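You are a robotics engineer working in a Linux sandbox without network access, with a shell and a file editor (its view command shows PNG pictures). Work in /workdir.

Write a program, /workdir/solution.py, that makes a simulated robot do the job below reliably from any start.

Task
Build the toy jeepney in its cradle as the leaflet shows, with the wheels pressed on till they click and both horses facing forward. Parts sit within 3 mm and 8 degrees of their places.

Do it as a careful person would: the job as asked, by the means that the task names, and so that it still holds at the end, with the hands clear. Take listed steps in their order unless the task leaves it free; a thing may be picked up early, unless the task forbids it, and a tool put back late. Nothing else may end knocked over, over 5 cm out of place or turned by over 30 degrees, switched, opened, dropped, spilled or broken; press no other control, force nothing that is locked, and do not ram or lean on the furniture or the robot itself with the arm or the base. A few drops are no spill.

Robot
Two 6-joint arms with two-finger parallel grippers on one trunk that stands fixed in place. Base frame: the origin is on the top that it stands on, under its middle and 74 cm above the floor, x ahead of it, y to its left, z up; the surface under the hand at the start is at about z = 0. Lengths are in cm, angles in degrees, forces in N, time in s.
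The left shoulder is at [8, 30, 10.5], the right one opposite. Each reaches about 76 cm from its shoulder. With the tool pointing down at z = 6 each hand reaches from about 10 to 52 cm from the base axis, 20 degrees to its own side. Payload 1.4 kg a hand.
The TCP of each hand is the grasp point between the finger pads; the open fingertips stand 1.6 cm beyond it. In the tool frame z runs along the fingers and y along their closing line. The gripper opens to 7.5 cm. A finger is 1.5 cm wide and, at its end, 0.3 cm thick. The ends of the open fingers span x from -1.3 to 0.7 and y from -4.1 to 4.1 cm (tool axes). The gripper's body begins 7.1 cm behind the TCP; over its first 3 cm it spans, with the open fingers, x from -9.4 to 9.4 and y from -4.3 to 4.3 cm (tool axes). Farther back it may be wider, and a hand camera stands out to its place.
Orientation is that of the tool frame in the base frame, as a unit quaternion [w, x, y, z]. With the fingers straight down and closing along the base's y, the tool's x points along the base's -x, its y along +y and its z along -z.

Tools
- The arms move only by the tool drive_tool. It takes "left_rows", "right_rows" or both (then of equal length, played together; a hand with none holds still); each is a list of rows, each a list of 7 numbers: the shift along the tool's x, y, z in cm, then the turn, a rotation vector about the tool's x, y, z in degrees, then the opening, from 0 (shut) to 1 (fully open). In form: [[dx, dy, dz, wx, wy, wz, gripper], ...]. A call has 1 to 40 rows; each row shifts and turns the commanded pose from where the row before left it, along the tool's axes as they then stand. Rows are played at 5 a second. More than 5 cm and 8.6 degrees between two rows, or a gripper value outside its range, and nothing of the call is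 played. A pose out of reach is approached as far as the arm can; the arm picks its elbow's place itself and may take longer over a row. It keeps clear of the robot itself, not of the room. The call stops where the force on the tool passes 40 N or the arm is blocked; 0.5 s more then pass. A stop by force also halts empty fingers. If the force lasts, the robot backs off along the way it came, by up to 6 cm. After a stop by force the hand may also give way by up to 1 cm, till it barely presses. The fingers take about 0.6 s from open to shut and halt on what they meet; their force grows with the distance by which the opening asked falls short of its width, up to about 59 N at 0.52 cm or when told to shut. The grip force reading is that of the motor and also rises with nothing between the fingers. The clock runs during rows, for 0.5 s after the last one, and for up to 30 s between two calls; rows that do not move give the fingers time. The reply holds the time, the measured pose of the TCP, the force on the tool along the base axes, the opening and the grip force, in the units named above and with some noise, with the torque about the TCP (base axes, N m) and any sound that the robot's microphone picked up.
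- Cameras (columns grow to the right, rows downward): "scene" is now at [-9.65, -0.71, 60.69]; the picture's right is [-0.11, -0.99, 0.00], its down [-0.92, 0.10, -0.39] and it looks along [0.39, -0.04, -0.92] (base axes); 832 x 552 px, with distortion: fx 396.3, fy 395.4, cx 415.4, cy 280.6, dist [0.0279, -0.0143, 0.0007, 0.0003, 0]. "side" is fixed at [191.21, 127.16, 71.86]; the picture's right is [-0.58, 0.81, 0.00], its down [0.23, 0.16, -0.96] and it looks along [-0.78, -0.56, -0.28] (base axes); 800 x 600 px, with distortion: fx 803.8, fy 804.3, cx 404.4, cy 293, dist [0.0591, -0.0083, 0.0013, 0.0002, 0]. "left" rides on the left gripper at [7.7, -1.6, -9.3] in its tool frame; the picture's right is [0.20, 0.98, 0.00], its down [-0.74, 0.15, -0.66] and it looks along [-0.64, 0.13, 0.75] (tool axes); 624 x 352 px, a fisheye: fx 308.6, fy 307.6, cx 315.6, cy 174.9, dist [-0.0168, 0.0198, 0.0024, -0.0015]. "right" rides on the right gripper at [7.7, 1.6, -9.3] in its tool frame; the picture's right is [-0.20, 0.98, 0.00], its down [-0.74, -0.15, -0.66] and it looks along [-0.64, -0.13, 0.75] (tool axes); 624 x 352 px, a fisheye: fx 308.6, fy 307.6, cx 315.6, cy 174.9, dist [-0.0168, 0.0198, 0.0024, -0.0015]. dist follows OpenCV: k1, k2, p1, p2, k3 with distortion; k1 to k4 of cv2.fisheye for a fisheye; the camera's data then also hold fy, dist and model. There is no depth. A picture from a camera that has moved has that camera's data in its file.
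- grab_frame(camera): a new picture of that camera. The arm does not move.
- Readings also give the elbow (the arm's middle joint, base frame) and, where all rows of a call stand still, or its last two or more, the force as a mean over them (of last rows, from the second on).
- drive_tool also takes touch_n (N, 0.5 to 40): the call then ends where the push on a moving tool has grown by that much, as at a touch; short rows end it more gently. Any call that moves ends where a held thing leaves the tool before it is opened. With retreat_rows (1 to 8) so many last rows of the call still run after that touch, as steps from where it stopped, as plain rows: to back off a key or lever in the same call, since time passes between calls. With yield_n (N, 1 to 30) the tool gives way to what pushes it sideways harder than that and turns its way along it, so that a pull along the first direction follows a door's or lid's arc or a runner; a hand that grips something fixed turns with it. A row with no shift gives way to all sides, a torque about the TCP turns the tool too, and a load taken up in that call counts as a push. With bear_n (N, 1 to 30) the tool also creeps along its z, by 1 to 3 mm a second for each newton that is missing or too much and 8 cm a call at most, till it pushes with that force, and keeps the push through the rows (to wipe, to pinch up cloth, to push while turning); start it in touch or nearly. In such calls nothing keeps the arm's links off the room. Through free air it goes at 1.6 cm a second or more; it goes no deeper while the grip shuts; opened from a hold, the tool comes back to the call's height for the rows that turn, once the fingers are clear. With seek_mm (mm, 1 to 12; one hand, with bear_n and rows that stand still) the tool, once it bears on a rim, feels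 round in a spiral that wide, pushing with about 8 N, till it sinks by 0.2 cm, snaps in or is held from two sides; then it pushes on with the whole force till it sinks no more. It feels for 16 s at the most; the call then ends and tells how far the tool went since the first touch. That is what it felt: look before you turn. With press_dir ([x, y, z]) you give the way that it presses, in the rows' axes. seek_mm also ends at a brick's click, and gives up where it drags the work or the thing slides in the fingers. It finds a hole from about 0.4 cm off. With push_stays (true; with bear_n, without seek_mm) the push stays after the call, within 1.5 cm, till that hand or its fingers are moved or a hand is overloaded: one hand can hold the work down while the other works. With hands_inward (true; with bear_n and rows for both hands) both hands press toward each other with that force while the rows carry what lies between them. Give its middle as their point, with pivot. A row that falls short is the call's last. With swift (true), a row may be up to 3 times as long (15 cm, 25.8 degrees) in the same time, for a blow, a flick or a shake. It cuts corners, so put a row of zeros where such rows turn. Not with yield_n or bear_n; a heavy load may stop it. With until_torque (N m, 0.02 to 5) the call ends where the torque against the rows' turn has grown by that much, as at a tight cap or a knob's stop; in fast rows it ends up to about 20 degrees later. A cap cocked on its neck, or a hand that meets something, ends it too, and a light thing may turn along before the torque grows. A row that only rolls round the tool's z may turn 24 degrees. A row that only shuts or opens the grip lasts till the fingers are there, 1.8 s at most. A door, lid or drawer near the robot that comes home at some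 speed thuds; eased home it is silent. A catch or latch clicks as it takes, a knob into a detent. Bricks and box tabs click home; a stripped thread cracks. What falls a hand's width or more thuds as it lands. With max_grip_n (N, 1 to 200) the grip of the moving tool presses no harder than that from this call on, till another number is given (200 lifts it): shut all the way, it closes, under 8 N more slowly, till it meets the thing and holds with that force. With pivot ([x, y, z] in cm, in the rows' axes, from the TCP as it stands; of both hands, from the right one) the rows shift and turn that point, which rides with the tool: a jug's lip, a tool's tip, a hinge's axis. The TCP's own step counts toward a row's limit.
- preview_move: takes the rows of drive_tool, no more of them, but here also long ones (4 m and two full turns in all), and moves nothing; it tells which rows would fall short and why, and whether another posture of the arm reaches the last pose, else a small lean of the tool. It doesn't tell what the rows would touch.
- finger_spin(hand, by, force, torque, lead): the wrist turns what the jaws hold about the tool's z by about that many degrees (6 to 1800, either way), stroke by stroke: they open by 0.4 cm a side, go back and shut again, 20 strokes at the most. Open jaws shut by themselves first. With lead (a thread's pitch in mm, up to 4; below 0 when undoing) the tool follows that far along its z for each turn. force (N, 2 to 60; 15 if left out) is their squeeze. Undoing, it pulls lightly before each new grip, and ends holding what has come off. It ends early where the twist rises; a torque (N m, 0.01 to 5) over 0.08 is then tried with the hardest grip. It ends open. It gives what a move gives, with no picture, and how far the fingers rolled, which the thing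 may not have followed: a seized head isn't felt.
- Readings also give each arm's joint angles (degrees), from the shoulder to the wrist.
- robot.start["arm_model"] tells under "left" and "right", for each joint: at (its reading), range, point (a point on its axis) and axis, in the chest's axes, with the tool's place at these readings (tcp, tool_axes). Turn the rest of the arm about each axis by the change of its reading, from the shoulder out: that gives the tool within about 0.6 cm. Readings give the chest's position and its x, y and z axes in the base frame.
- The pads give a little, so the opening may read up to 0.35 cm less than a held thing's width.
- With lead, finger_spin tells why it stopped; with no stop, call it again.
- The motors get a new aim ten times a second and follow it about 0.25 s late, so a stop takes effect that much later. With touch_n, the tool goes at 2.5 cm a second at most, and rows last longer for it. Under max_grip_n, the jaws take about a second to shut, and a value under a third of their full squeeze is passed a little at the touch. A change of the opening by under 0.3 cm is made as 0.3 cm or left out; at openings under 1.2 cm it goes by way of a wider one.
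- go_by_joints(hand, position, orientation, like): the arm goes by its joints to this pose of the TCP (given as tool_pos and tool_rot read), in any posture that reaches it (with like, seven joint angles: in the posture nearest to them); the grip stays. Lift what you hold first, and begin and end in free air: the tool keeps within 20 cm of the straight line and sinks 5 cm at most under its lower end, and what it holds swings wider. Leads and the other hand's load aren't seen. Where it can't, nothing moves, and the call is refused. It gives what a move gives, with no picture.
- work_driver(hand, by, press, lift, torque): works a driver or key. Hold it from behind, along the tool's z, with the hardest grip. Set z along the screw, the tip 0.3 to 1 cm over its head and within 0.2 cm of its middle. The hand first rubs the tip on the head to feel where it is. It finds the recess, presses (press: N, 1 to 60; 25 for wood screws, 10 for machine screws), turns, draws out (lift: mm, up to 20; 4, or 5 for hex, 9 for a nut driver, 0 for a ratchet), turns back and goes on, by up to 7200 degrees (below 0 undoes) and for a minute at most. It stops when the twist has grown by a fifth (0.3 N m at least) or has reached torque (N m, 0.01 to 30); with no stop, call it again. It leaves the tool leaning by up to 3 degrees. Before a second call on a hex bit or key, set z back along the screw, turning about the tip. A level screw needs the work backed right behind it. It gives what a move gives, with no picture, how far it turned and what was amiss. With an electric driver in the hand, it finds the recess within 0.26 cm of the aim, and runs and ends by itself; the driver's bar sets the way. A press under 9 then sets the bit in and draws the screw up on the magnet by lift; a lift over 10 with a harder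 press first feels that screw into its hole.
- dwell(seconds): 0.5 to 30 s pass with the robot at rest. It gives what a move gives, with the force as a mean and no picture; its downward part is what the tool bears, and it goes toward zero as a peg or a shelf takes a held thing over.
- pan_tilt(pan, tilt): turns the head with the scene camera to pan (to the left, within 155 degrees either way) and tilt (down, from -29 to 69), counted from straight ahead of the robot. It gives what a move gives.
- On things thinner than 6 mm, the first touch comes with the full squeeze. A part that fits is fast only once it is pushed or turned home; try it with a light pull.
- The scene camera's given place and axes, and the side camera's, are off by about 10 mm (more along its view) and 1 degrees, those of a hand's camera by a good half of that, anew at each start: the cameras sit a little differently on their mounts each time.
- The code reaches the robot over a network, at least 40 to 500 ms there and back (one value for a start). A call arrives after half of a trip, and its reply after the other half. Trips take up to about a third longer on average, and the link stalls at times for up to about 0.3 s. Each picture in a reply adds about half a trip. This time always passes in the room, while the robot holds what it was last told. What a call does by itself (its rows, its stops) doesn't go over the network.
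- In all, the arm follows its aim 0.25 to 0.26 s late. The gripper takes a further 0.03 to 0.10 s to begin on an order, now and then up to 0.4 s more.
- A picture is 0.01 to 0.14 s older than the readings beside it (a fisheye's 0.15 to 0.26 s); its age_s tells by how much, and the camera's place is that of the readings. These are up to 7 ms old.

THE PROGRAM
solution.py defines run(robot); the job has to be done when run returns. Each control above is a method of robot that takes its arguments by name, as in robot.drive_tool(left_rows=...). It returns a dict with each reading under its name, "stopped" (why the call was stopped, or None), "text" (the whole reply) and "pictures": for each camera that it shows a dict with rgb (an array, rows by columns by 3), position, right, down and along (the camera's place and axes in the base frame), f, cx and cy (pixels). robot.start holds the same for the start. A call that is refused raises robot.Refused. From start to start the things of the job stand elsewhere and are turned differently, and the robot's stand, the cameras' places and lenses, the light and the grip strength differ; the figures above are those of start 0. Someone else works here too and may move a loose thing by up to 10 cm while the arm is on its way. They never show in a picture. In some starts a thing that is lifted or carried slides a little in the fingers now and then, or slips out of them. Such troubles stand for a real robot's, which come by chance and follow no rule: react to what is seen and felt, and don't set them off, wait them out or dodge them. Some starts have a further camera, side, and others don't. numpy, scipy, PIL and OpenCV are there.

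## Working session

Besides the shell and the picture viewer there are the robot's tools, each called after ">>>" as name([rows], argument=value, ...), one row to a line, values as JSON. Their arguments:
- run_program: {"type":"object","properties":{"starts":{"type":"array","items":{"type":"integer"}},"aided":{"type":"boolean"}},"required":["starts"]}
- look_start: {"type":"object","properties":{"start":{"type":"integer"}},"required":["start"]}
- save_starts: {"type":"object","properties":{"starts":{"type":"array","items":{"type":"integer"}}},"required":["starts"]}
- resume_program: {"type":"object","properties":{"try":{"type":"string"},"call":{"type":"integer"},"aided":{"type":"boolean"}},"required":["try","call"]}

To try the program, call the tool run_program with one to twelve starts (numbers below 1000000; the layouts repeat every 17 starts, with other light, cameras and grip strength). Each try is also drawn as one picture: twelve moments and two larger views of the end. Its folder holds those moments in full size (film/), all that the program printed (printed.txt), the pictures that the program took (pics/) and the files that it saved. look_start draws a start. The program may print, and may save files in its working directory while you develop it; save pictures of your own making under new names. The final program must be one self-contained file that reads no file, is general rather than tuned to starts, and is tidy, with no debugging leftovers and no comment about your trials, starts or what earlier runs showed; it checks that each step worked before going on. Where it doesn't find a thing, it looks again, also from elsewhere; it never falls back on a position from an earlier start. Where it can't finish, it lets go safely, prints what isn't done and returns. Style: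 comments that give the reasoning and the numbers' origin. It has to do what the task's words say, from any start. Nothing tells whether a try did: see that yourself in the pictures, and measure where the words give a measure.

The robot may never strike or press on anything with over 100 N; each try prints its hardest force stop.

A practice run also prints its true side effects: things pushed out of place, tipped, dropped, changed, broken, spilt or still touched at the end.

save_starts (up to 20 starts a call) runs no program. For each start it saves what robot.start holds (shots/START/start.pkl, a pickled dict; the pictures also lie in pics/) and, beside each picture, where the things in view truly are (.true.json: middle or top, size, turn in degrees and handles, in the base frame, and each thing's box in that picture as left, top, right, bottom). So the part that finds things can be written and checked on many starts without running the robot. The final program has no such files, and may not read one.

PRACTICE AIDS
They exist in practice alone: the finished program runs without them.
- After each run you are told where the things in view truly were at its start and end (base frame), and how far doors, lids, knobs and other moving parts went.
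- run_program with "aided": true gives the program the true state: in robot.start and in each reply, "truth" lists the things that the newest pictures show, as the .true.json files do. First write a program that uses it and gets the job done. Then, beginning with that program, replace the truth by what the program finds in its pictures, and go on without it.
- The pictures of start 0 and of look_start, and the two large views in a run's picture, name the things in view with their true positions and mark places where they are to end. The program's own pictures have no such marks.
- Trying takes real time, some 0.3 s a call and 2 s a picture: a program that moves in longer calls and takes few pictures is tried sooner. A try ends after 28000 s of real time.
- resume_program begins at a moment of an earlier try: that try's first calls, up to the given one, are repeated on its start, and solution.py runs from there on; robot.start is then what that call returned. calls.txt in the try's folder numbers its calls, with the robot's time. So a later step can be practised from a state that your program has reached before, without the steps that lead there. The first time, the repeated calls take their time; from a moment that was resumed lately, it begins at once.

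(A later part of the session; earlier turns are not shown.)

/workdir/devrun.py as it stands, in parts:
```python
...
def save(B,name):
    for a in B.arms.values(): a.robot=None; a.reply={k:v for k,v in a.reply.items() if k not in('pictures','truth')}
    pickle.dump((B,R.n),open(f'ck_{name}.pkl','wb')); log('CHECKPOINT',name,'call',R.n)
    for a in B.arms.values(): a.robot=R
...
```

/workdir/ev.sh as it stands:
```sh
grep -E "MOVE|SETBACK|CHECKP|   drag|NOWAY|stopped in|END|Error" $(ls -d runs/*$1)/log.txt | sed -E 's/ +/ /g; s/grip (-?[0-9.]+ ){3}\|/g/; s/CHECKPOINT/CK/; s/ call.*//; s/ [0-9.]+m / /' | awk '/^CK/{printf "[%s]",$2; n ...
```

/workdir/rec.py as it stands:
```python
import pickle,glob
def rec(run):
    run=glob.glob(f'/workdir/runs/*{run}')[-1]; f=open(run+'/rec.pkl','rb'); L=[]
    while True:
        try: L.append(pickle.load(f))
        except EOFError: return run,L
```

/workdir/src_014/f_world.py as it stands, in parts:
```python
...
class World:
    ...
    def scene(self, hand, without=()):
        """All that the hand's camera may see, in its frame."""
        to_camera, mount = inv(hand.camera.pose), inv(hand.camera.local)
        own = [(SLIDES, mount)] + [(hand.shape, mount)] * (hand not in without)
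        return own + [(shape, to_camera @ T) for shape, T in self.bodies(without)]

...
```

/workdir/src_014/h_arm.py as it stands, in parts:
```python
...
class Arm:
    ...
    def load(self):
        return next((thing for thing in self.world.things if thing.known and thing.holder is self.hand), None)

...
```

```bash
cd /workdir; cat > t67.py <<'EOF'
import pickle,re,subprocess
for run,ns in (('68',(172,174,175,176,219)),('71',(183,334,335)),('72',(186,))):
    fh=open(f'runs/014_start{run}/rec.pkl','rb'); n=0; L={int(l.split()[0]):l for l in open(f'runs/014_start{run}/log.txt') if ' rows ' in l}
    while n<=max(ns):
        k,a,r=pickle.load(fh)
        if n in ns:
            print(run,n,[l[55:] for l in r['text'].split('\n') if 'out of reach' in l], r['stopped'])
            for m in (n,n+1,n+2):
                if m in L and (m==n or m not in ns): print('    ',re.sub(' +',' ',L[m].strip())[:90])
        n+=1
EOF
python t67.py
```

```text
68 172 ['n: row 12 (row 12: the arm would meet the other arm; short by 0.9 cm and 2.0 degrees)'] None
     172 535.0 41.2m l rows 14 lag -0.73 -2.29 0.06 | 2.0 2.2 5.6 F 1 -7 2 w 5.59
68 174 ['n: row 1 (row 1: the arm would meet the other arm; short by 0.7 cm and 2.0 degrees)'] None
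     174 536.6 41.3m l rows 4 lag -0.80 -1.99 0.04 | 2.0 2.8 5.9 F -0 -6 2 w 5.59
68 175 ['n: row 1 (row 1: the arm would meet the other arm; short by 0.7 cm and 2.0 degrees)'] None
     175 537.4 41.4m l rows 4 lag -1.38 -4.05 0.04 | 3.9 5.6 11.8 F -0 -6 1 w 5.59
     177 539.2 41.5m l rows 5 lag -1.80 -8.46 2.13 | 7.9 11.3 23.6 F 0 -4 1 w 5.59
68 176 ['n: row 1 (row 1: the arm would meet the other arm; short by 0.7 cm and 2.0 degrees)'] None
     176 538.3 41.5m l rows 4 lag -1.75 -6.16 -0.01 | 5.9 8.5 17.7 F 1 -4 -0 w 5.59
     177 539.2 41.5m l rows 5 lag -1.80 -8.46 2.13 | 7.9 11.3 23.6 F 0 -4 1 w 5.59
68 219 ['n: row 2 (row 2: joint 4 at its end (1 is at the shoulder); short by 2.2 cm and 1.0 degrees)'] None
     219 593.3 46.0m l rows 8 lag -1.98 -0.49 6.33 | -11.9 -4.0 0.2 F 3 -7 2 w 5.58
     221 596.3 46.1m l rows 8 lag -0.18 0.45 0.14 | -0.9 -0.3 -0.1 F 0 -6 1 w 5.58
71 183 ['n: row 1 (row 1: the arm is stretched; short by 1.0 cm and 0.0 degrees)'] None
     183 359.1 32.8m l rows 3 lag -0.41 -5.96 -3.04 | 5.5 -0.3 -0.5 F -6 -0 3 w 0.0
     184 362.8 33.0m l rows 14 lag 0.01 -0.05 -0.13 | 0.1 -0.3 -0.1 F -0 -0 -2 w 7.51
71 334 ["n: row 21 (row 21: the arm would meet the robot's body; short by 0.3 cm and 3.0 degrees)"] None
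     334 738.5 56.4m l rows 40 lag -7.19 -1.02 -6.30 | 73.5 3.0 -84.6 F -0 -0 -1 w 4.03
71 335 ['n: row 5 (row 5: joint 4 at its end (1 is at the shoulder); short by 1.4 cm and 6.0 degrees)'] None
     335 740.2 56.5m l rows 7 lag -7.68 4.76 -10.11 | 92.9 6.7 -83.8 F -2 -2 -0 w 4.03
     337 746.3 56.8m l rows 25 lag -0.16 -0.14 0.13 | -0.1 0.7 0.4 F -1 2 0 w 2.74
72 186 ["n: row 5 (row 5: the arm would meet the robot's body; short by 0.7 cm and 0.0 degrees)"] None
     186 345.7 32.3m l rows 8 lag -0.06 -0.16 -2.39 | 0.2 0.1 0.2 F 2 -0 -3 w 2.3
     188 351.1 32.6m l rows 8 lag 0.16 0.16 0.04 | -0.2 0.0 -0.7 F -2 0 -2 w 4.0
```

```bash
cd /workdir; ls shots | head -30; ls shots/0/pics; python - <<'EOF'
from PIL import Image
import glob
ims=[]
for s in range(17):
    fs=sorted(glob.glob(f'shots/{s}/pics/*side.png')) or sorted(glob.glob(f'shots/{s}/pics/*scene.png'))
    if fs: ims.append(Image.open(fs[0]).convert('RGB').resize((400,290)))
M=Image.new('RGB',(400*5,290*4))
for k,i in enumerate(ims): M.paste(i,(400*(k%5),290*(k//5)))
M.save('v/m.jpg',quality=85)
EOF
```

```text
0
1
10
11
12
13
14
15
16
2
3
4
5
6
7
8
9
000_left.json
000_left.png
000_left.true.json
000_right.json
000_right.png
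000_right.true.json
000_scene.json
000_scene.png
000_scene.true.json
000_side.json
000_side.png
000_side.true.json
```

View /workdir/v/m.jpg

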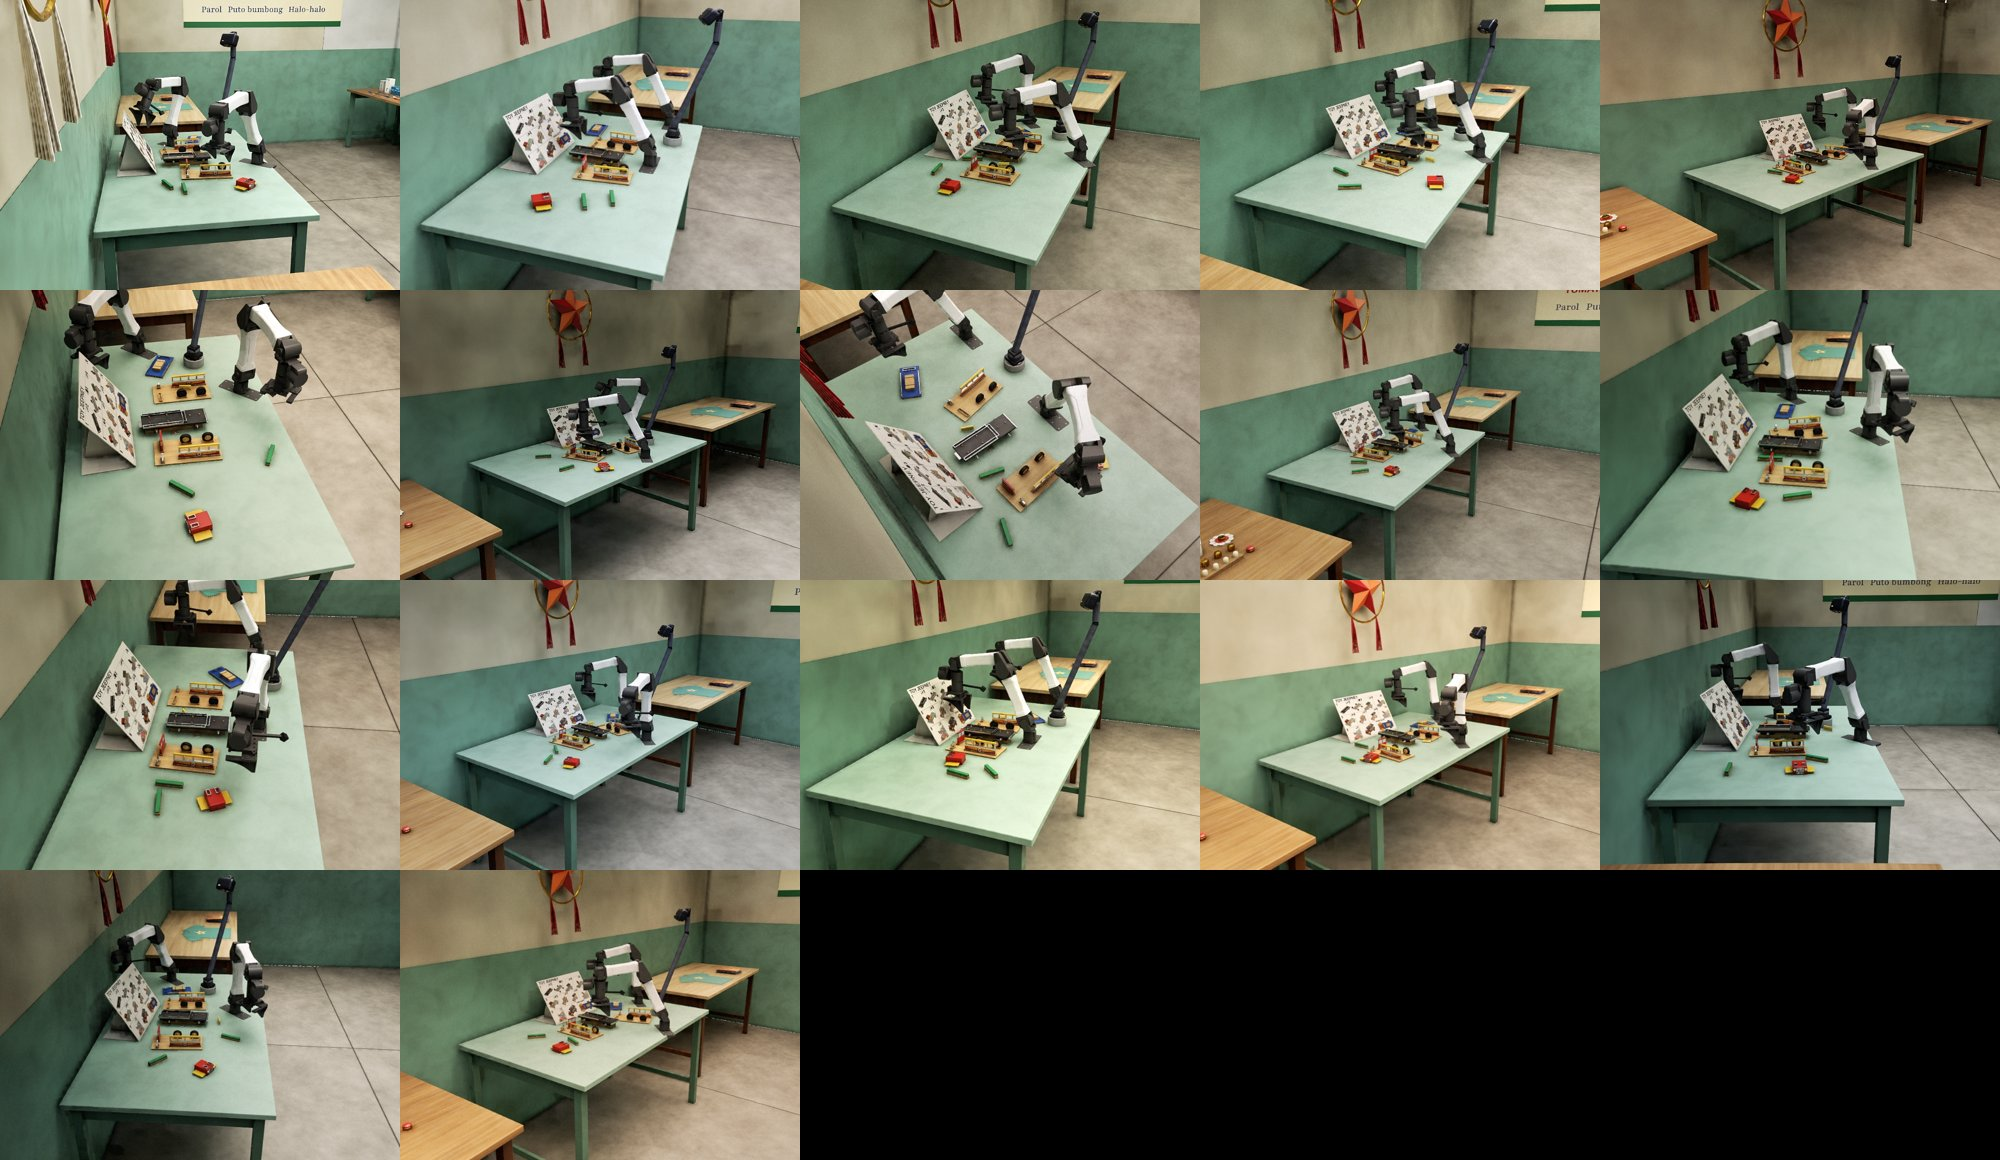

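```bash
cd /workdir; cat src/b_kit.py; cat t41.py; sed -n 1,75p src/d_arm.py
```

```text
# ----------------------------------------------------------------------------------------------
# The kit, as measured from close pictures. Each part's frame has the jeepney's front towards -x
# and z = 0 at its underside; a wheel's origin is its middle, with the hub towards +y.
# ----------------------------------------------------------------------------------------------
SIDES = (-1, 1)
DECK, RAIL_TOP, WALL = 4.78, 5.49, 0.23
AXLES_X, AXLE_Z, AXLE_TIP, COLLAR = (-8.9, 7.1), 3.0, 5.4, 4.33
BOARD_TOP = 0.8


def chassis_solids():
    solids = [box(-12.57, 12.3, -4.17, 4.17, 3.65, DECK, BLACK),
              box(-13.36, -12.76, -4.46, 4.46, 3.5, 4.4, CHROME),      # bumper
              box(12.3, 13.38, -1.72, 1.72, 3.75, 3.95, CHROME),        # rear step
              box(-11.55, 11.37, -2.6, 2.6, 0, 1.94, WOOD),            # cradle
              box(-11.55, 11.37, -2.6, 2.6, 1.94, 3.65, ANY)]
    solids += socket(-4.39, 0, 0.47, 3.17, WALL, DECK, RAIL_TOP, BLACK)
    for s in SIDES:
        solids += socket(4.19, s * 3.55, 7.61, 0.47, WALL, DECK, RAIL_TOP, BLACK, flush=s)
        for x in AXLES_X:
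            solids += [box(x - 0.7, x + 0.7, s * 2.6, s * 4.2, 2.28, 3.65, BLACK),
                       rod((x, AXLE_Z), 0.57, 1, s * 4.2, s * COLLAR, CHROME),
                       rod((x, AXLE_Z), 0.26, 1, s * COLLAR, s * AXLE_TIP, CHROME, 0.22, 8)]
    for peg in [(2.2, 1.95), (2.2, -1.95), (9.2, 1.95), (9.2, -1.95), (-10.6, 0), (-6.8, 0)]:
        solids += [rod(peg, 0.29, 2, DECK, 5.39, WOOD, sides=10), rod(peg, 0.29, 2, 5.39, 5.62, WOOD, 0.18, 10)]
    return solids


def board_slots(side):
    """Kind, place and half opening of the slots in the parts board on that side of the chassis."""
    def slot(kind, x, y, degrees, z, half):
        return kind, flat(x, side * y, degrees * DEG, z), half
    hub_out = 0 if side > 0 else 180
    return [slot("wheel", -8.5, -4.0, hub_out, 3.0, (1.76, 0.84)), slot("wheel", 0, -4.0, hub_out, 3.0, (1.76, 0.84)),
            slot("panel", -4.0, 4.0, 0, BOARD_TOP, (7.66, 0.49)),
            slot("horse", 9.55, 4.8, 90 * side, BOARD_TOP, (0.48, 1.04)),
            slot("windscreen" if side > 0 else "sign", 9.5, -3.0, 0, BOARD_TOP, (0.5, 3.2 if side > 0 else 2.74))]


def board_solids(side):
    solids = [box(-12.42, 12.42, -6.43, 6.43, 0, BOARD_TOP, WOOD)]
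    for _, T, half in board_slots(side):
        solids += socket(*T[:2, 3], *half, WALL, BOARD_TOP, 1.52, WOOD, WOOD)
    return solids


def bonnet_solids():
    solids = [box(-3.47, 3.57, -2.73, 2.73, 0, 3.31, RED), box(-3.63, -3.47, -1.49, 1.49, 0.53, 2.9, ANY)]
    for s in SIDES:
        solids += [box(-2.86, 2.71, s * 2.73, s * 5.59, 0.78, 1.02, YELLOW),
                   rod((s * 2.16, 2.2), 0.47, 0, -3.75, -3.47, CHROME)]
        solids += socket(-1.79, s * 1.6, 1.02, 0.51, 0.2, 3.31, 4.0, RED)
    return solids


def roof_solids():
    solids = [box(-8.94, 8.94, -4.29, 4.29, 0.54, 1.16, BLUE), box(-2.54, 5.3, -1.96, 1.96, 1.16, 2.87, WOOD)]
    solids += [box(x - 0.14, x + 0.14, -1.98, 1.98, 1.16, 2.89, BLACK) for x in (-0.81, 3.64)]
    solids += socket(-7.08, 0, 0.47, 2.73, WALL, 1.16, 1.74, BLUE)
    for s in SIDES:
        solids += [box(-8.59, 9.0, s * 4.04, s * 4.3, 0, 0.54, YELLOW),
                   box(-5.65, 8.29, s * 3.83, s * 4.17, 1.16, 1.62, mirroring(BLUE, CHROME))]
    return solids


def panel_solids():
    bands = [(0, 0.8, ANY), (0.8, 2.23, RED), (2.23, 2.55, YELLOW), (2.55, 3.18, CHROME), (5.47, 6.17, YELLOW)]
    return [box(-7.46, 7.46, -0.33, 0.33, *band) for band in bands] + \
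           [box(x - 0.25, x + 0.25, -0.33, 0.33, 3.18, 5.47, CHROME) for x in (-7.21, -3.6, 0, 3.6, 7.21)]


def windscreen_solids():
    return [box(-0.33, 0.33, -3.03, 3.03, 0, 3.61, RED), box(-0.33, 0.33, -3.03, 3.03, 5.65, 6.15, RED),
            box(-0.1, 0.1, -2.7, 2.7, 3.61, 5.65, ANY)] + \
           [box(-0.33, 0.33, y - 0.18, y + 0.18, 3.61, 5.65, CHROME) for y in (-2.85, 0, 2.85)]


def wheel_solids():
    shoulders = [rod((0, 0), 2.18, 1, s * 0.5, s * 0.67, BLACK, 1.92, 24) for s in SIDES]
    return [rod((0, 0), 2.18, 1, -0.5, 0.5, BLACK, sides=24), *shoulders,
            rod((0, 0), 1.33, 1, 0.67, 0.7, YELLOW, sides=16), rod((0, 0), 0.79, 1, 0.7, 0.73, CHROME)]


def horse_solids():
    outlines = [[(-1.05, 0.55), (-0.6, 0.55), (-0.6, 1.4), (-1.05, 1.4)],      # forelegs
                [(0.5, 0.55), (0.9, 0.55), (0.9, 1.4), (0.5, 1.4)],            # hind legs
                [(-1.05, 1.4), (0.9, 1.4), (0.9, 2.35), (-1.05, 2.35)],        # body
                [(-1.05, 2.35), (-0.3, 2.35), (-0.9, 3.52), (-1.12, 2.8)],     # neck
                [(-1.7, 2.9), (-1.45, 2.6), (-1.12, 2.8), (-0.9, 3.52)],       # head
                [(0.9, 1.8), (1.38, 1.25), (1.42, 1.55), (0.9, 2.25)]]         # tail
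    return [box(-0.9, 0.9, -0.38, 0.38, 0, 0.55, CHROME)] + [prism(o, 1, -0.29, 0.29, CHROME) for o in outlines]


SHAPES = {kind: Shape(solids) for kind, solids in {
    "chassis": chassis_solids(), "left board": board_solids(1), "right board": board_solids(-1),
    "bonnet": bonnet_solids(), "roof": roof_solids(), "panel": panel_solids(),
    "windscreen": windscreen_solids(), "horse": horse_solids(), "wheel": wheel_solids(),
    "bench": [box(-4.97, 4.97, -0.78, 0.78, 0, 1.23, WOOD), box(-4.91, 4.91, -0.74, 0.74, 1.23, 2.12, GREEN)],
    "sign": [box(-0.33, 0.33, -2.56, 2.56, 0, 2.59, CREAM)],
    "leaflet": [prism([(-9.65, 0), (9.65, 0), (5.6, 26.5), (5.3, 26.5)], 1, -21, 21, PAPER)],
}.items()}


# The ways (rotation vectors, degrees) in which a part can lie, besides standing upright.
TUMBLED = {"wheel": [(90, 0, 0), (-90, 0, 0)], "sign": [(0, 90, 0)], "windscreen": [(0, 90, 0)], "panel": [(90, 0, 0)],
           "horse": [(90, 0, 0), (-90, 0, 0)], "bench": [(90, 0, 0), (180, 0, 0)]}


def resting(kind, degrees):
    """The pose of a part that lies on the table over the origin, turned by this rotation vector."""
    shape, R = SHAPES[kind], rot(np.array(degrees) * DEG)
    middle = R @ shape.centre
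    return pose(R, (-middle[0], -middle[1], -(shape.a @ R[2]).min()))


# The robot's own bodies that show in pictures: the fingers' slides, an arm's foot, the head's pole.
SLIDES = Shape([box(-9.0, 0.6, -4.5, 4.5, -9.0, -6.2, FINGER)])
FOOT = Shape([box(-3.8, 3.8, -10.2, 10.2, 0, 0.6, FINGER), rod((0, 0), 5.2, 2, 0.6, 14, FINGER)])
POLE = Shape([rod((0, 0), 4.6, 2, 0, 4.5, ANY), rod((0, 0), 3.4, 2, 4.5, 11, FINGER),
              prism([(-3, -2), (1.5, -2), (1.5, 2), (-3, 2)], 2, 11, 66, FINGER,
                    [(-17, -2), (-12, -2), (-12, 2), (-17, 2)])])


OPEN = 7.5
PAD = np.array([-0.1, 0, 0.9])      # the point between the pads, near their tips, that goes on a part


def hand_shape(width):
    """Both fingers in the tool frame: wedges with a straight front edge at +x."""
    sections = [(1.6, -0.68, 0, 0.29), (-1.04, -2.92, 0.06, 0.73), (-4.7, -6.25, 0.3, 2.25), (-6.6, -8.6, 0.3, 2.6)]
    solids = []
    for s in SIDES:
        rings = [[(x, s * (width / 2 + y)) for x, y in ((0.54, inner), (0.54, outer), (back, outer), (back, inner))]
                 for _, back, inner, outer in sections]
        solids += [prism(rings[k], 2, sections[k][0], sections[k + 1][0], FINGER, rings[k + 1]) for k in range(3)]
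    return Shape(solids)
from load import *
def f(v,n=1): return ' '.join(f'{x:.{n}f}' for x in np.ravel(v))
for s in map(int,sys.argv[1:]):
    W=true_world(s)
    for H in W.hands.values(): H.parking=np.r_[(-1 if H.name=='right' else 1)*1.8,FOLDED,0]
    H=W.hands['left']; horse=[t for t in W.things if t.kind=='horse' and t.holder.kind=='left board'][0]; b=horse.holder; T0=b.local
    W.things=[t for t in W.things if t is horse or t.kind not in FACES]
    u=unit((H.links.foot-horse.pose[:3,3])*(1,1,0)); print(s,'r',np.linalg.norm((H.links.foot-horse.pose[:3,3])[:2]).round(1),'to arm in board frame',u@T0[:3,:3])
    for yaw in(0,-10,10):
        out=[]
        for d in(-1.5,0,1.5,3,4.5):
            b.local=shift(d*u)@T0@flat(0,0,yaw*DEG); P=Planner(W,horse); k=P.take[0].argmin(); X=horse.pose@P.grips.pose[k]
            out.append(f'{d}: {P.take[0,k]:.1f} t{np.degrees(np.arccos(-X[2,2])):.0f} sk{np.linalg.norm(rotvec(P.skew[0,k][:3,:3]))/DEG:.0f}')
        print('  yaw',yaw,' | '.join(out),flush=True)


# ----------------------------------------------------------------------------------------------
# Kinematics. Joints here are (slew, shoulder, elbow, pitch, swing, roll), alike for both arms,
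# with swing 0 for a straight wrist. The lengths are those of robot.start["arm_model"].
# ----------------------------------------------------------------------------------------------
SHOULDER, UPPER_ARM, WRIST = (2.0, 10.5), 26.4, 7.4
FOREARM, FOREARM_RISE = np.hypot(24.5, 6.0), np.arctan2(6.0, 24.5)
WRIST_IN_TOOL = np.array([-4.41, 0, -16.63])
LEVEL_TOOL = np.array([[0.0, 0, 1], [0, 1, 0], [-1, 0, 0]])


def turns(axis, angles):
    R = np.zeros((len(angles), 3, 3))
    i, j = (axis + 1) % 3, (axis + 2) % 3
    R[:, axis, axis] = 1
    R[:, i, i] = R[:, j, j] = np.cos(angles)
    R[:, j, i], R[:, i, j] = np.sin(angles), -np.sin(angles)
    return R


class Linkage:
    """Forward and inverse kinematics of one arm, for many postures at once."""

    def __init__(self, model):
        used = [0, 1, 3, 4, 5, 6]
        self.foot = np.r_[model["point"][0][:2], 0.0]
        spans = np.array(model["range"])[used] - np.array([0, 0, 0, 0, 90, 0])[:, None]
        spans[0] *= model["axis"][0][2]
        self.low, self.high = np.sort(spans * DEG, axis=1).T

    def forward(self, q):
        """Tool poses; the places of shoulder, elbow, pitch joint and wrist; the swing axis."""
        q = np.atleast_2d(q)
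        slew = turns(2, q[:, 0])
        forearm, pitch = q[:, 1] + q[:, 2] - np.pi / 2 - FOREARM_RISE, q[:, 1:4].sum(1) - np.pi / 2
        joints = [self.foot + slew @ np.array([SHOULDER[0], 0, SHOULDER[1]])]
        for length, dip in ((UPPER_ARM, q[:, 1] - np.pi / 2), (FOREARM, forearm), (WRIST, pitch)):
            link = slew @ turns(1, dip)
            joints.append(joints[-1] + length * link[:, :, 0])
        T = np.tile(np.eye(4), (len(q), 1, 1))
        T[:, :3, :3] = link @ turns(2, q[:, 4]) @ turns(0, q[:, 5]) @ LEVEL_TOOL
        T[:, :3, 3] = joints[-1] - T[:, :3, :3] @ WRIST_IN_TOOL
        return T, np.stack(joints, 1), link[:, :, 2]

    def inverse(self, T, bias=0):
        """Joint readings for tool poses, if the joints stand `bias` beyond them; and their room."""
        T = np.reshape(T, (-1, 4, 4))
        w = T[:, :3, 3] + T[:, :3, :3] @ WRIST_IN_TOOL - self.foot
        middle = (self.low[0] + self.high[0]) / 2
        slew = (np.arctan2(w[:, 1], w[:, 0]) - middle + np.pi) % (2 * np.pi) + middle - np.pi
        R = turns(2, -slew) @ T[:, :3, :3] @ LEVEL_TOOL.T
        pitch, swing = np.arctan2(-R[:, 2, 0], R[:, 0, 0]), np.arcsin(np.clip(R[:, 1, 0], -1, 1))
        roll = np.arctan2(-R[:, 1, 2], R[:, 1, 1])
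        out = np.hypot(w[:, 0], w[:, 1]) - WRIST * np.cos(pitch) - SHOULDER[0]
        up = w[:, 2] + WRIST * np.sin(pitch) - SHOULDER[1]
        cos_bend = (out ** 2 + up ** 2 - UPPER_ARM ** 2 - FOREARM ** 2) / (2 * UPPER_ARM * FOREARM)
        bend = np.arccos(np.clip(cos_bend, -1, 1))
        shoulder = np.arctan2(out, up) - np.arctan2(FOREARM * np.sin(bend), UPPER_ARM + FOREARM * np.cos(bend))
        elbow = bend + FOREARM_RISE
        q = np.c_[slew, shoulder, elbow, pitch + np.pi / 2 - shoulder - elbow, swing, roll]
        return q - bias, np.where(np.abs(cos_bend) < 1, self.room(q - bias), -1)

    def jacobian(self, q):
        """How the tool moves, in its own axes, with each joint."""
        nearby = self.forward(q + 1e-4 * np.eye(7, 6, -1))[0]
        steps = inv(nearby[0]) @ nearby[1:] * 1e4
        return np.c_[steps[:, :3, 3], steps[:, [2, 0, 1], [1, 2, 0]]].T

    def room(self, q):
        """Distance (rad) from the limits. A straight elbow counts as one, and so does a wrist within
        7 cm of the slew axis, where small steps of the tool ask for great ones of that joint."""
        forearm, pitch = q[:, 1] + q[:, 2] - FOREARM_RISE, q[:, 1:4].sum(1)
        out = SHOULDER[0] + UPPER_ARM * np.sin(q[:, 1]) + FOREARM * np.sin(forearm) + WRIST * np.sin(pitch)
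        return np.c_[q - self.low, self.high - q, (q[:, 2] - FOREARM_RISE) / 3, (out - 7) / 15].min(1)
```

```bash
cd /workdir; export OMP_NUM_THREADS=1 OPENBLAS_NUM_THREADS=1; grep -H -E "MOVE horse left" runs/014_*/log.txt runs/013_*/log.txt | sed -E 's/ +/ /g; s/runs.//; s/.log.txt: [0-9]+ [0-9.]+ [0-9.]+m//; s/_start/ /' | cut -c1-110 | awk '{print $2%17, $0}' | sort -n; timeout 500 python t41.py 2 3 4 8 9 16
```

```text
1 013 35 MOVE horse left cost 0.3 grip -0.30 0.00 2.82 | 0.0 170.0 0.0 skew 0 0 0 to bonnet
1 013 35 MOVE horse left cost 0.3 grip -0.30 0.00 2.82 | 0.0 170.0 0.0 skew 0 0 0 to bonnet
2 014 70 MOVE horse left cost 0.4 grip -0.30 0.00 2.82 | 0.0 170.0 0.0 skew 0 0 0 to bonnet
2 014 70 MOVE horse left cost 5.7 grip -0.59 0.00 2.68 | 0.0 150.0 0.0 skew 7 0 -4 to bonnet
2 014 70 MOVE horse left cost 6.1 grip -0.53 0.00 2.72 | 0.0 150.2 0.0 skew 0 150 0 to bonnet
3 014 71 MOVE horse left cost 0.9 grip -0.30 0.00 2.82 | 0.0 170.0 0.0 skew 0 0 0 to bonnet
4 013 38 MOVE horse left cost 0.5 grip -0.30 0.00 2.82 | 0.0 170.0 0.0 skew 0 0 0 to bonnet
4 013 38 MOVE horse left cost 7.0 grip -0.59 0.00 2.68 | 0.0 150.0 0.0 skew 14 0 -8 to bonnet
4 014 72 MOVE horse left cost 0.5 grip -0.30 0.00 2.82 | 0.0 170.0 0.0 skew 0 0 0 to bonnet
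4 014 72 MOVE horse left cost 10.0 grip -1.44 0.00 3.33 | 0.0 150.0 0.0 skew 7 0 -4 to bonnet
4 014 72 MOVE horse left cost 6.0 grip -0.71 0.00 2.58 | 0.0 140.0 0.0 skew 0 0 0 to bonnet
5 013 39 MOVE horse left cost 0.2 grip -0.30 0.00 2.82 | 0.0 170.0 0.0 skew 0 0 0 to bonnet
5 013 39 MOVE horse left cost 3.4 grip -0.45 0.00 2.76 | 0.0 160.0 0.0 skew 8 0 -3 to bonnet
5 014 73 MOVE horse left cost 0.2 grip -0.30 0.00 2.82 | 0.0 170.0 0.0 skew 0 0 0 to bonnet
5 014 73 MOVE horse left cost 3.2 grip -0.45 0.00 2.76 | 0.0 160.0 0.0 skew 8 0 -3 to bonnet
7 013 41 MOVE horse left cost 0.2 grip -0.30 0.00 2.82 | 0.0 170.0 0.0 skew 0 0 0 to bonnet
7 013 41 MOVE horse left cost 0.2 grip -0.30 0.00 2.82 | 0.0 170.0 0.0 skew 0 0 0 to bonnet
8 013 42 MOVE horse left cost 1.6 grip -0.30 0.00 2.82 | 0.0 170.0 0.0 skew 0 0 0 to bonnet
8 013 42 MOVE horse left cost 13.9 grip -0.80 0.00 2.45 | 0.0 130.0 0.0 skew 10 0 -12 to bonnet
8 013 42 MOVE horse left cost 17.0 grip -0.55 0.00 2.70 | 169.1 0.0 61.6 skew -12 0 -10 to table
8 013 42 MOVE horse left cost 18.7 grip -1.73 0.00 2.96 | 0.0 120.0 0.0 skew 8 0 -14 to bonnet
8 013 42 MOVE horse left cost 22.7 grip -1.73 0.00 2.96 | 0.0 120.0 0.0 skew 8 0 -14 to bonnet
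8 013 42 MOVE horse left cost 26.6 grip -1.73 0.00 2.96 | 0.0 120.0 0.0 skew 8 0 -14 to bonnet
8 013 42 MOVE horse left cost 30.6 grip -1.73 0.00 2.96 | 0.0 120.0 0.0 skew 8 0 -14 to bonnet
8 013 42 MOVE horse left cost 34.5 grip -1.73 0.00 2.96 | 0.0 120.0 0.0 skew 8 0 -14 to bonnet
8 013 42 MOVE horse left cost 38.6 grip -1.73 0.00 2.96 | 0.0 120.0 0.0 skew 8 0 -14 to bonnet
8 013 42 MOVE horse left cost 42.4 grip -0.80 0.00 2.45 | 0.0 130.0 0.0 skew 18 1 -6 to bonnet
8 014 76 MOVE horse left cost 1.6 grip -0.30 0.00 2.82 | 0.0 170.0 0.0 skew 0 0 0 to bonnet
8 014 76 MOVE horse left cost 10.9 grip -0.71 0.00 2.58 | 0.0 140.0 0.0 skew 12 0 -10 to bonnet
9 013 43 MOVE horse left cost 0.2 grip -0.30 0.00 2.82 | 0.0 170.0 0.0 skew 0 0 0 to bonnet
9 013 43 MOVE horse left cost 5.0 grip -0.59 0.00 2.68 | 0.0 150.0 0.0 skew 7 0 -4 to bonnet
9 014 77 MOVE horse left cost 0.2 grip -0.30 0.00 2.82 | 0.0 170.0 0.0 skew 0 0 0 to bonnet
9 014 77 MOVE horse left cost 4.9 grip -0.59 0.00 2.68 | 0.0 150.0 0.0 skew 7 0 -4 to bonnet
10 014 78 MOVE horse left cost 0.5 grip -0.30 0.00 2.82 | 0.0 170.0 0.0 skew 0 0 0 to bonnet
10 014 78 MOVE horse left cost 0.6 grip -0.30 0.00 2.82 | 0.0 170.0 0.0 skew 0 0 0 to bonnet
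11 014 79 MOVE horse left cost 0.2 grip -0.30 0.00 2.82 | 0.0 170.0 0.0 skew 0 0 0 to bonnet
11 014 79 MOVE horse left cost 4.8 grip -0.59 0.00 2.68 | 0.0 150.0 0.0 skew 7 0 -4 to bonnet
13 014 81 MOVE horse left cost 0.2 grip -0.30 0.00 2.82 | 0.0 170.0 0.0 skew 0 0 0 to bonnet
13 014 81 MOVE horse left cost 2.8 grip -0.59 0.00 2.68 | 0.0 150.0 0.0 skew 0 0 0 to bonnet
14 013 48 MOVE horse left cost 2.8 grip -0.45 0.00 2.76 | 0.0 160.0 0.0 skew 8 0 -3 to bonnet
14 013 48 MOVE horse left cost 4.8 grip -0.45 0.00 2.76 | 0.0 160.0 0.0 skew -15 0 5 to bonnet
2 r 58.5 to arm in board frame [-0.74 -0.67  0.  ]
  yaw 0 -1.5: 1.6 t50 sk0 | 0: 1.6 t40 sk0 | 1.5: 1.1 t40 sk0 | 3: 1.1 t40 sk0 | 4.5: 0.7 t30 sk0
  yaw -10 -1.5: 1.3 t40 sk0 | 0: 1.1 t40 sk0 | 1.5: 1.1 t40 sk0 | 3: 0.7 t30 sk0 | 4.5: 0.7 t30 sk0
  yaw 10 -1.5: 2.8 t40 sk0 | 0: 1.9 t50 sk0 | 1.5: 1.6 t50 sk0 | 3: 1.2 t40 sk0 | 4.5: 1.1 t40 sk0
3 r 61.0 to arm in board frame [-0.67 -0.75  0.  ]
  yaw 0 -1.5: 6.9 t30 sk16 | 0: 5.0 t30 sk16 | 1.5: 4.3 t30 sk8 | 3: 2.7 t30 sk8 | 4.5: 1.5 t30 sk0
  yaw -10 -1.5: 5.6 t30 sk16 | 0: 4.6 t30 sk8 | 1.5: 2.8 t30 sk8 | 3: 1.3 t30 sk0 | 4.5: 0.7 t30 sk0
  yaw 10 -1.5: 5.3 t40 sk16 | 0: 4.4 t40 sk8 | 1.5: 4.8 t30 sk16 | 3: 3.5 t30 sk8 | 4.5: 2.7 t30 sk8
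4 r 59.5 to arm in board frame [-0.63 -0.78  0.  ]
  yaw 0 -1.5: 1.6 t50 sk0 | 0: 1.3 t40 sk0 | 1.5: 1.1 t40 sk0 | 3: 1.1 t40 sk0 | 4.5: 0.7 t30 sk0
  yaw -10 -1.5: 1.1 t40 sk0 | 0: 1.1 t40 sk0 | 1.5: 1.0 t30 sk0 | 3: 0.7 t30 sk0 | 4.5: 0.7 t30 sk0
  yaw 10 -1.5: 2.1 t50 sk0 | 0: 1.6 t50 sk0 | 1.5: 1.6 t40 sk0 | 3: 1.1 t40 sk0 | 4.5: 1.1 t40 sk0
8 r 63.1 to arm in board frame [-0.82 -0.57  0.  ]
  yaw 0 -1.5: 5.9 t50 sk16 | 0: 5.1 t50 sk8 | 1.5: 5.1 t30 sk8 | 3: 3.5 t40 sk8 | 4.5: 2.3 t30 sk0
  yaw -10 -1.5: 5.7 t40 sk16 | 0: 5.2 t40 sk16 | 1.5: 4.5 t40 sk8 | 3: 4.8 t30 sk16 | 4.5: 2.9 t30 sk8
  yaw 10 -1.5: 8.6 t50 sk17 | 0: 6.1 t50 sk16 | 1.5: 5.0 t30 sk16 | 3: 3.9 t40 sk8 | 4.5: 2.7 t30 sk8
9 r 57.7 to arm in board frame [-0.65 -0.76  0.  ]
  yaw 0 -1.5: 1.3 t40 sk0 | 0: 1.1 t40 sk0 | 1.5: 1.1 t30 sk0 | 3: 0.7 t30 sk0 | 4.5: 0.7 t30 sk0
  yaw -10 -1.5: 1.1 t40 sk0 | 0: 1.0 t30 sk0 | 1.5: 0.7 t30 sk0 | 3: 0.7 t30 sk0 | 4.5: 0.4 t20 sk0
  yaw 10 -1.5: 1.7 t50 sk0 | 0: 1.6 t40 sk0 | 1.5: 1.1 t40 sk0 | 3: 1.1 t40 sk0 | 4.5: 0.7 t30 sk0
16 r 60.0 to arm in board frame [-0.72 -0.69  0.  ]
  yaw 0 -1.5: 1.9 t50 sk0 | 0: 3.0 t40 sk8 | 1.5: 1.4 t40 sk0 | 3: 1.1 t40 sk0 | 4.5: 1.1 t30 sk0
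  yaw -10 -1.5: 2.3 t40 sk0 | 0: 1.2 t40 sk0 | 1.5: 1.1 t40 sk0 | 3: 1.0 t30 sk0 | 4.5: 0.7 t30 sk0
  yaw 10 -1.5: 3.7 t50 sk8 | 0: 3.6 t50 sk8 | 1.5: 1.8 t50 sk0 | 3: 1.9 t40 sk0 | 4.5: 1.1 t40 sk0
```

```bash
cd /workdir; cat tr.py; for r in 72 76 70 77; do echo == $r; python tr.py 014_start$r 0.25 board 2>&1 | tail -6 | cut -c1-150; done; bash ev.sh 014_start72 | tail -12; bash ev.sh 014_start76 | tail -3
```

```text
# truth changes over a run: tr.py RUN [min move]
import sys,numpy as np
from rec import rec
run,L=rec(sys.argv[1]); th=float(sys.argv[2]) if len(sys.argv)>2 else .5; flt=sys.argv[3:]
last={}
for n,(k,a,r) in enumerate(L):
    for t in r.get('truth',[]):
        if flt and not any(x in t['name'] for x in flt): continue
        c=np.array(t['centre']); key=t['name']; P=last.setdefault(key,[])
        d=[np.linalg.norm(c-p[0])+abs((t['yaw']-p[1]+180)%360-180)/15 for p in P]
        if not d or min(d)>th: P.append((c,t['yaw'])); print(n,key,c,t['yaw'],t['size'],t['foot_top_z'])
== 72
0 parts board [31.3  5.8  0.8] -117.0 [13.0, 25.0, 1.5] [0.0, 1.5]
1 parts board [55.  39.5  0.8] -135.0 [13.0, 25.0, 1.5] [0.0, 1.5]
394 parts board [55.2 39.4  0.8] -136.0 [13.0, 25.0, 1.5] [0.0, 1.5]
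== 76
0 parts board [58.1 23.1  0.8] -134.0 [13.0, 25.0, 1.5] [0.0, 1.5]
2 parts board [29.   1.5  0.8] -146.0 [13.0, 25.0, 1.5] [0.0, 1.5]
57 parts board [58.3 23.   0.8] -133.0 [13.0, 25.0, 1.5] [0.0, 1.5]
== 70
0 parts board [54.4 31.3  0.8] -134.0 [13.0, 25.0, 1.5] [0.0, 1.5]
3 parts board [27.3  2.5  0.8] -133.0 [13.0, 25.0, 1.5] [0.0, 1.5]
429 parts board [54.  31.3  0.8] -134.0 [13.0, 25.0, 1.5] [0.0, 1.5]
== 77
0 parts board [30.8  9.2  0.8] -116.0 [13.0, 25.0, 1.5] [0.0, 1.5]
1 parts board [53.4 37.5  0.8] -135.0 [13.0, 25.0, 1.5] [0.0, 1.5]
87 parts board [53.8 37.2  0.8] -134.0 [13.0, 25.0, 1.5] [0.0, 1.5]
[6] 212 381.3 MOVE windscreen left cost 2.6 g -110.4 110.4 29.6 skew 0 0 0 to chassis
[7] 237 416.1 MOVE bonnet left cost 4.9 g 0.0 150.0 0.0 skew 5 0 9 to chassis
[8] 259 450.5 MOVE panel left cost 0.5 g 0.0 160.0 0.0 skew 0 0 0 to chassis
[9] 282 486.2 MOVE panel left cost 2.5 g 0.0 160.0 0.0 skew -8 0 3 to chassis
[10] 303 520.0 MOVE roof left cost 0.5 g 0.0 160.0 0.0 skew 0 0 0 to chassis
[11] 333 560.4 MOVE sign left cost 1.4 g 116.4 -116.4 20.5 skew 0 0 0 to roof
[12] 355 595.1 MOVE horse left cost 0.5 g 0.0 170.0 0.0 skew 0 0 0 to bonnet
[13] 376 625.0 MOVE horse left cost 6.0 g 0.0 140.0 0.0 skew 0 0 0 to bonnet
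 381 633.6 SETBACK the left board is not where it was
 386 643.7 MOVE horse left cost 10.0 g 0.0 150.0 0.0 skew 7 0 -4 to bonnet
[14][15] 422 707.1 MOVE sign left cost 2.0 g 116.4 -116.4 20.5 skew 0 0 0 to roof
[16][17]END real 3919.742821931839 cpu 235.930917716
[14] 440 766.1 MOVE roof left cost 1.2 g 0.0 160.0 0.0 skew 0 0 0 to chassis
[15] 470 819.7 MOVE sign left cost 2.1 g 177.3 0.0 -31.3 skew 0 0 0 to roof
[16][17]END real 4344.689975500107 cpu 232.796722367
```

```bash
cd /workdir; for r in 76 81 72 79; do echo == $r; awk '/CHECKPOINT 10/{p=1} p' runs/014_start$r/log.txt | grep -E "CHECKP|LEFT roof|corners|SETB|MOVE|look.*true.*11\.[89]" | sed -E 's/ +/ /g; s/ [0-9.]+ [0-9.]+m / /; s/look.*(roof!? [0-9./]+).*\|\|/look \1/' | awk '/CHECKPOINT 11/{q=1} /CHECKPOINT 14/{q=0} /CHECKPOINT 15/{q=1} !q' | grep -A2 -B1 -E "LEFT" | grep -v "^--" | cut -c1-130; done
```

```text
== 76
 331 look roof 0.60/1.2/950 true 3.0 0.0 11.9 yaw 0 err 0.23 0.04 -0.09
 331 LEFT roof -0.04 0.07 -0.04 | 0.4 -0.2 -0.2
 333 look roof 0.70/3.4/1895 true 3.0 0.0 11.9 yaw 0 err 0.06 0.06 -0.04
 333 LEFT roof -0.21 0.09 0.01 | 0.4 -0.1 0.4
 333 corners 0.04 0.05 0.04 0.05 0.06 0.07 0.06 0.07 0.24 0.15
 336 look roof 0.61/2.4/1367 true 3.0 0.0 11.9 yaw 0 err 0.03 0.02 -0.02
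 336 LEFT roof -0.24 0.05 0.02 | 0.5 -0.1 0.3
 336 corners 0.03 0.08 0.03 0.08 0.00 0.00 0.00 0.00 0.27 0.10
 336 SETBACK the roof does not sit right
 359 look roof 0.73/0.8/1091 true 3.3 -0.1 11.9 yaw -1 err 0.03 0.06 -0.05
 359 LEFT roof -0.04 0.01 -0.01 | 0.3 0.3 -0.4
 361 look roof 0.79/2.3/1966 true 3.3 -0.1 11.9 yaw -1 err -0.02 0.06 -0.06
 361 LEFT roof -0.09 0.01 -0.01 | 0.3 0.0 -0.3
 361 corners 0.03 0.00 0.03 0.00 0.09 0.08 0.09 0.08 0.11 0.06
CHECKPOINT 14 call 433
 435 look roof 0.73/2.9/1449 true 3.0 0.4 11.9 yaw 1 err 0.06 -0.19 -0.20
 435 LEFT roof -0.22 0.15 -0.16 | -0.5 -0.0 0.2
 437 look roof 0.68/3.4/1392 true 3.0 0.4 11.9 yaw 1 err 0.04 -0.09 -0.07
 437 LEFT roof -0.23 0.25 -0.03 | -0.3 -0.2 0.5
 437 corners 0.04 0.02 0.04 0.02 0.07 0.10 0.07 0.10 0.27 0.33
 440 look roof 0.60/1.5/1293 true 3.0 0.4 11.9 yaw 1 err 0.01 -0.13 -0.08
 440 LEFT roof -0.26 0.22 -0.03 | -0.1 -0.1 0.3
 440 corners 0.05 0.02 0.05 0.02 0.00 0.00 0.00 0.00 0.29 0.28
 440 MOVE roof left cost 1.2 grip 0.90 0.00 2.96 | 0.0 160.0 0.0 skew 0 0 0 to chassis
 462 look roof 0.73/0.6/1087 true 3.3 0.0 11.9 yaw 0 err 0.01 -0.05 -0.08
 462 LEFT roof -0.06 -0.04 -0.04 | 0.4 0.3 -0.2
 464 look roof 0.80/2.2/1860 true 3.3 0.0 11.9 yaw 0 err -0.03 -0.09 -0.12
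 464 LEFT roof -0.09 -0.08 -0.07 | 0.4 -0.1 -0.2
 464 corners 0.11 0.03 0.11 0.03 0.09 0.08 0.09 0.08 0.11 0.11
== 81
 319 MOVE roof left cost 1.0 grip -1.60 0.00 2.96 | 0.0 160.0 0.0 skew 0 0 0 to chassis
 341 LEFT roof 0.08 -0.11 0.29 | 0.1 1.4 0.2
 343 LEFT roof 0.09 -0.14 0.30 | 0.1 1.5 0.5
 343 corners 0.53 0.07 0.53 0.07 0.08 0.09 0.08 0.09 0.13 0.22
 346 LEFT roof -1.87 -0.58 0.82 | 1.2 1.2 -0.2
 346 corners 0.92 0.72 0.92 0.72 0.00 0.00 0.00 0.00 1.88 0.61
 346 SETBACK the roof does not sit right
 370 look roof 0.64/0.5/1105 true 3.3 0.1 11.9 yaw -1 err 0.02 -0.07 0.02
 370 LEFT roof -0.05 0.02 0.06 | 0.1 0.3 -0.1
 372 look roof 0.67/2.1/1804 true 3.3 0.1 11.9 yaw -1 err -0.03 -0.04 0.02
 372 LEFT roof -0.09 0.04 0.07 | 0.0 0.1 -0.1
 372 corners 0.08 0.05 0.08 0.05 0.09 0.09 0.09 0.09 0.10 0.05
CHECKPOINT 14 call 454
 456 look roof 0.63/3.1/1315 true 3.3 0.1 11.9 yaw -1 err 0.03 -0.10 -0.11
 456 LEFT roof -0.05 -0.02 -0.06 | -0.5 0.3 -1.1
 458 look roof 0.76/2.7/1945 true 3.3 0.1 11.9 yaw -1 err -0.01 -0.05 -0.07
 458 LEFT roof -0.07 0.03 -0.02 | -0.3 -0.2 -0.7
 458 corners 0.04 0.01 0.04 0.01 0.07 0.10 0.07 0.10 0.12 0.14
== 72
 331 look roof 0.48/0.6/1066 true 3.5 0.0 11.9 yaw -1 err -0.14 -0.01 0.05
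 331 LEFT roof -0.00 0.00 0.10 | 0.1 0.2 -0.3
 333 look roof 0.64/2.1/1525 true 3.5 0.0 11.9 yaw -1 err -0.13 -0.02 0.02
 333 LEFT roof 0.01 -0.00 0.07 | 0.1 -0.0 0.0
 333 corners 0.05 0.08 0.05 0.08 0.11 0.09 0.11 0.09 0.01 0.01
CHECKPOINT 14 call 412
 414 look roof 0.61/1.4/1281 true 3.4 0.1 11.9 yaw 0 err -0.01 -0.15 -0.10
 414 LEFT roof 0.06 -0.00 -0.06 | 0.2 0.1 -0.5
 416 look roof 0.62/2.3/1520 true 3.4 0.1 11.9 yaw 0 err -0.02 -0.12 -0.08
 416 LEFT roof 0.06 0.02 -0.04 | -0.0 -0.2 -0.3
 416 corners 0.07 0.00 0.07 0.00 0.08 0.11 0.08 0.11 0.08 0.06
== 79
 304 look roof 0.76/0.6/1078 true 3.1 -0.1 11.9 yaw -1 err 0.15 0.04 -0.03
 304 LEFT roof -0.07 -0.01 0.01 | 0.0 0.4 -0.1
 306 look roof 0.71/0.7/1931 true 3.1 -0.1 11.9 yaw -1 err 0.14 0.02 -0.04
 306 LEFT roof -0.08 -0.03 0.00 | 0.0 0.3 0.0
 306 corners 0.04 0.04 0.04 0.04 0.09 0.08 0.09 0.08 0.08 0.03
CHECKPOINT 14 call 370
 372 look roof 0.69/1.3/1497 true 3.2 -0.1 11.9 yaw -1 err 0.17 0.04 -0.09
 372 LEFT roof 0.02 -0.09 -0.04 | -0.2 0.4 -0.3
 374 look roof 0.67/1.3/1442 true 3.2 -0.1 11.9 yaw -1 err 0.15 0.08 -0.02
 374 LEFT roof 0.00 -0.05 0.03 | -0.1 0.3 -0.1
 374 corners 0.08 0.02 0.08 0.02 0.07 0.10 0.07 0.10 0.01 0.06
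```

```bash
cd /workdir; ls runs/014_start70 | grep -v -E "^o[0-9]|^ck_" ; ls runs/014_start70/film | head -20; for r in 76 70 73 79 78 81; do echo == $r $(grep -E "CHECKPOINT (11|12)" runs/014_start$r/log.txt | tr '\n' ' '); python tr.py 014_start$r 0.12 roof 2>&1 | tail -4 | cut -c1-60; done
```

```text
calls.txt
film
film.png
log.txt
pics
printed.txt
rec.pkl
solution.py
00_0s.png
01_47s.png
02_83s.png
03_141s.png
04_208s.png
05_260s.png
06_321s.png
07_423s.png
08_520s.png
09_679s.png
10_846s.png
11_1003s.png
== 76 CHECKPOINT 11 call 361 CHECKPOINT 12 call 389
455 toy roof [45.6 11.2 13. ] -45.0 [18.0, 8.7, 2.9] [11.5, 
457 toy roof [45.4 11.2 12. ] -45.0 [18.0, 8.7, 2.9] [10.5, 
459 toy roof [45.5 11.  12.1] -45.0 [18.0, 8.7, 2.9] [10.6, 
476 toy roof [45.5 11.  11.9] -44.0 [18.0, 8.7, 2.9] [10.5, 
== 70 CHECKPOINT 11 call 362 CHECKPOINT 12 call 403
462 toy roof [45.6 11.1 12.8] -44.0 [18.0, 8.7, 2.9] [11.3, 
463 toy roof [45.7 11.  13.1] -44.0 [18.0, 8.7, 2.9] [11.7, 
464 toy roof [45.5 11.1 12. ] -44.0 [18.0, 8.7, 2.9] [10.5, 
466 toy roof [45.6 11.1 11.9] -44.0 [18.0, 8.7, 2.9] [10.5, 
== 73 CHECKPOINT 11 call 330 CHECKPOINT 12 call 352
324 toy roof [45.5 18.1 12.2] -45.0 [18.0, 8.7, 2.9] [10.7, 
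325 toy roof [45.5 18.2 12. ] -45.0 [18.0, 8.7, 2.9] [10.5, 
349 toy roof [45.4 18.2 11.9] -45.0 [18.0, 8.7, 2.9] [10.5, 
351 toy roof [45.6 18.1 11.9] -45.0 [18.0, 8.7, 2.9] [10.5, 
== 79 CHECKPOINT 11 call 306 CHECKPOINT 12 call 326
302 toy roof [41.9 14.7 12. ] -45.0 [18.0, 8.7, 2.9] [10.5, 
324 toy roof [41.9 14.7 11.9] -44.0 [18.0, 8.7, 2.9] [10.5, 
369 toy roof [41.9 14.6 11.9] -45.0 [18.0, 8.7, 2.9] [10.5, 
394 toy roof [42.  14.7 11.9] -45.0 [18.0, 8.7, 2.9] [10.5, 
== 78 CHECKPOINT 11 call 414 CHECKPOINT 12 call 439
432 toy roof [34.5 34.9 11.9] 0.0 [18.0, 8.7, 2.9] [10.4, 13
433 toy roof [34.4 34.9 11.9] 1.0 [18.0, 8.7, 2.9] [10.5, 13
436 toy roof [34.  35.  13.9] 1.0 [18.0, 8.7, 2.9] [9.8, 18.
437 toy roof [34.3 35.  11.9] 0.0 [18.0, 8.7, 2.9] [10.5, 13
== 81 CHECKPOINT 11 call 372 CHECKPOINT 12 call 412
363 toy roof [45.6 18.3 12. ] -45.0 [18.0, 8.7, 2.9] [10.5, 
366 toy roof [45.7 18.2 12.2] -45.0 [18.0, 8.7, 2.9] [10.7, 
368 toy roof [45.6 18.2 12.1] -45.0 [18.0, 8.7, 2.9] [10.7, 
369 toy roof [45.6 18.2 11.9] -45.0 [18.0, 8.7, 2.9] [10.5, 
```

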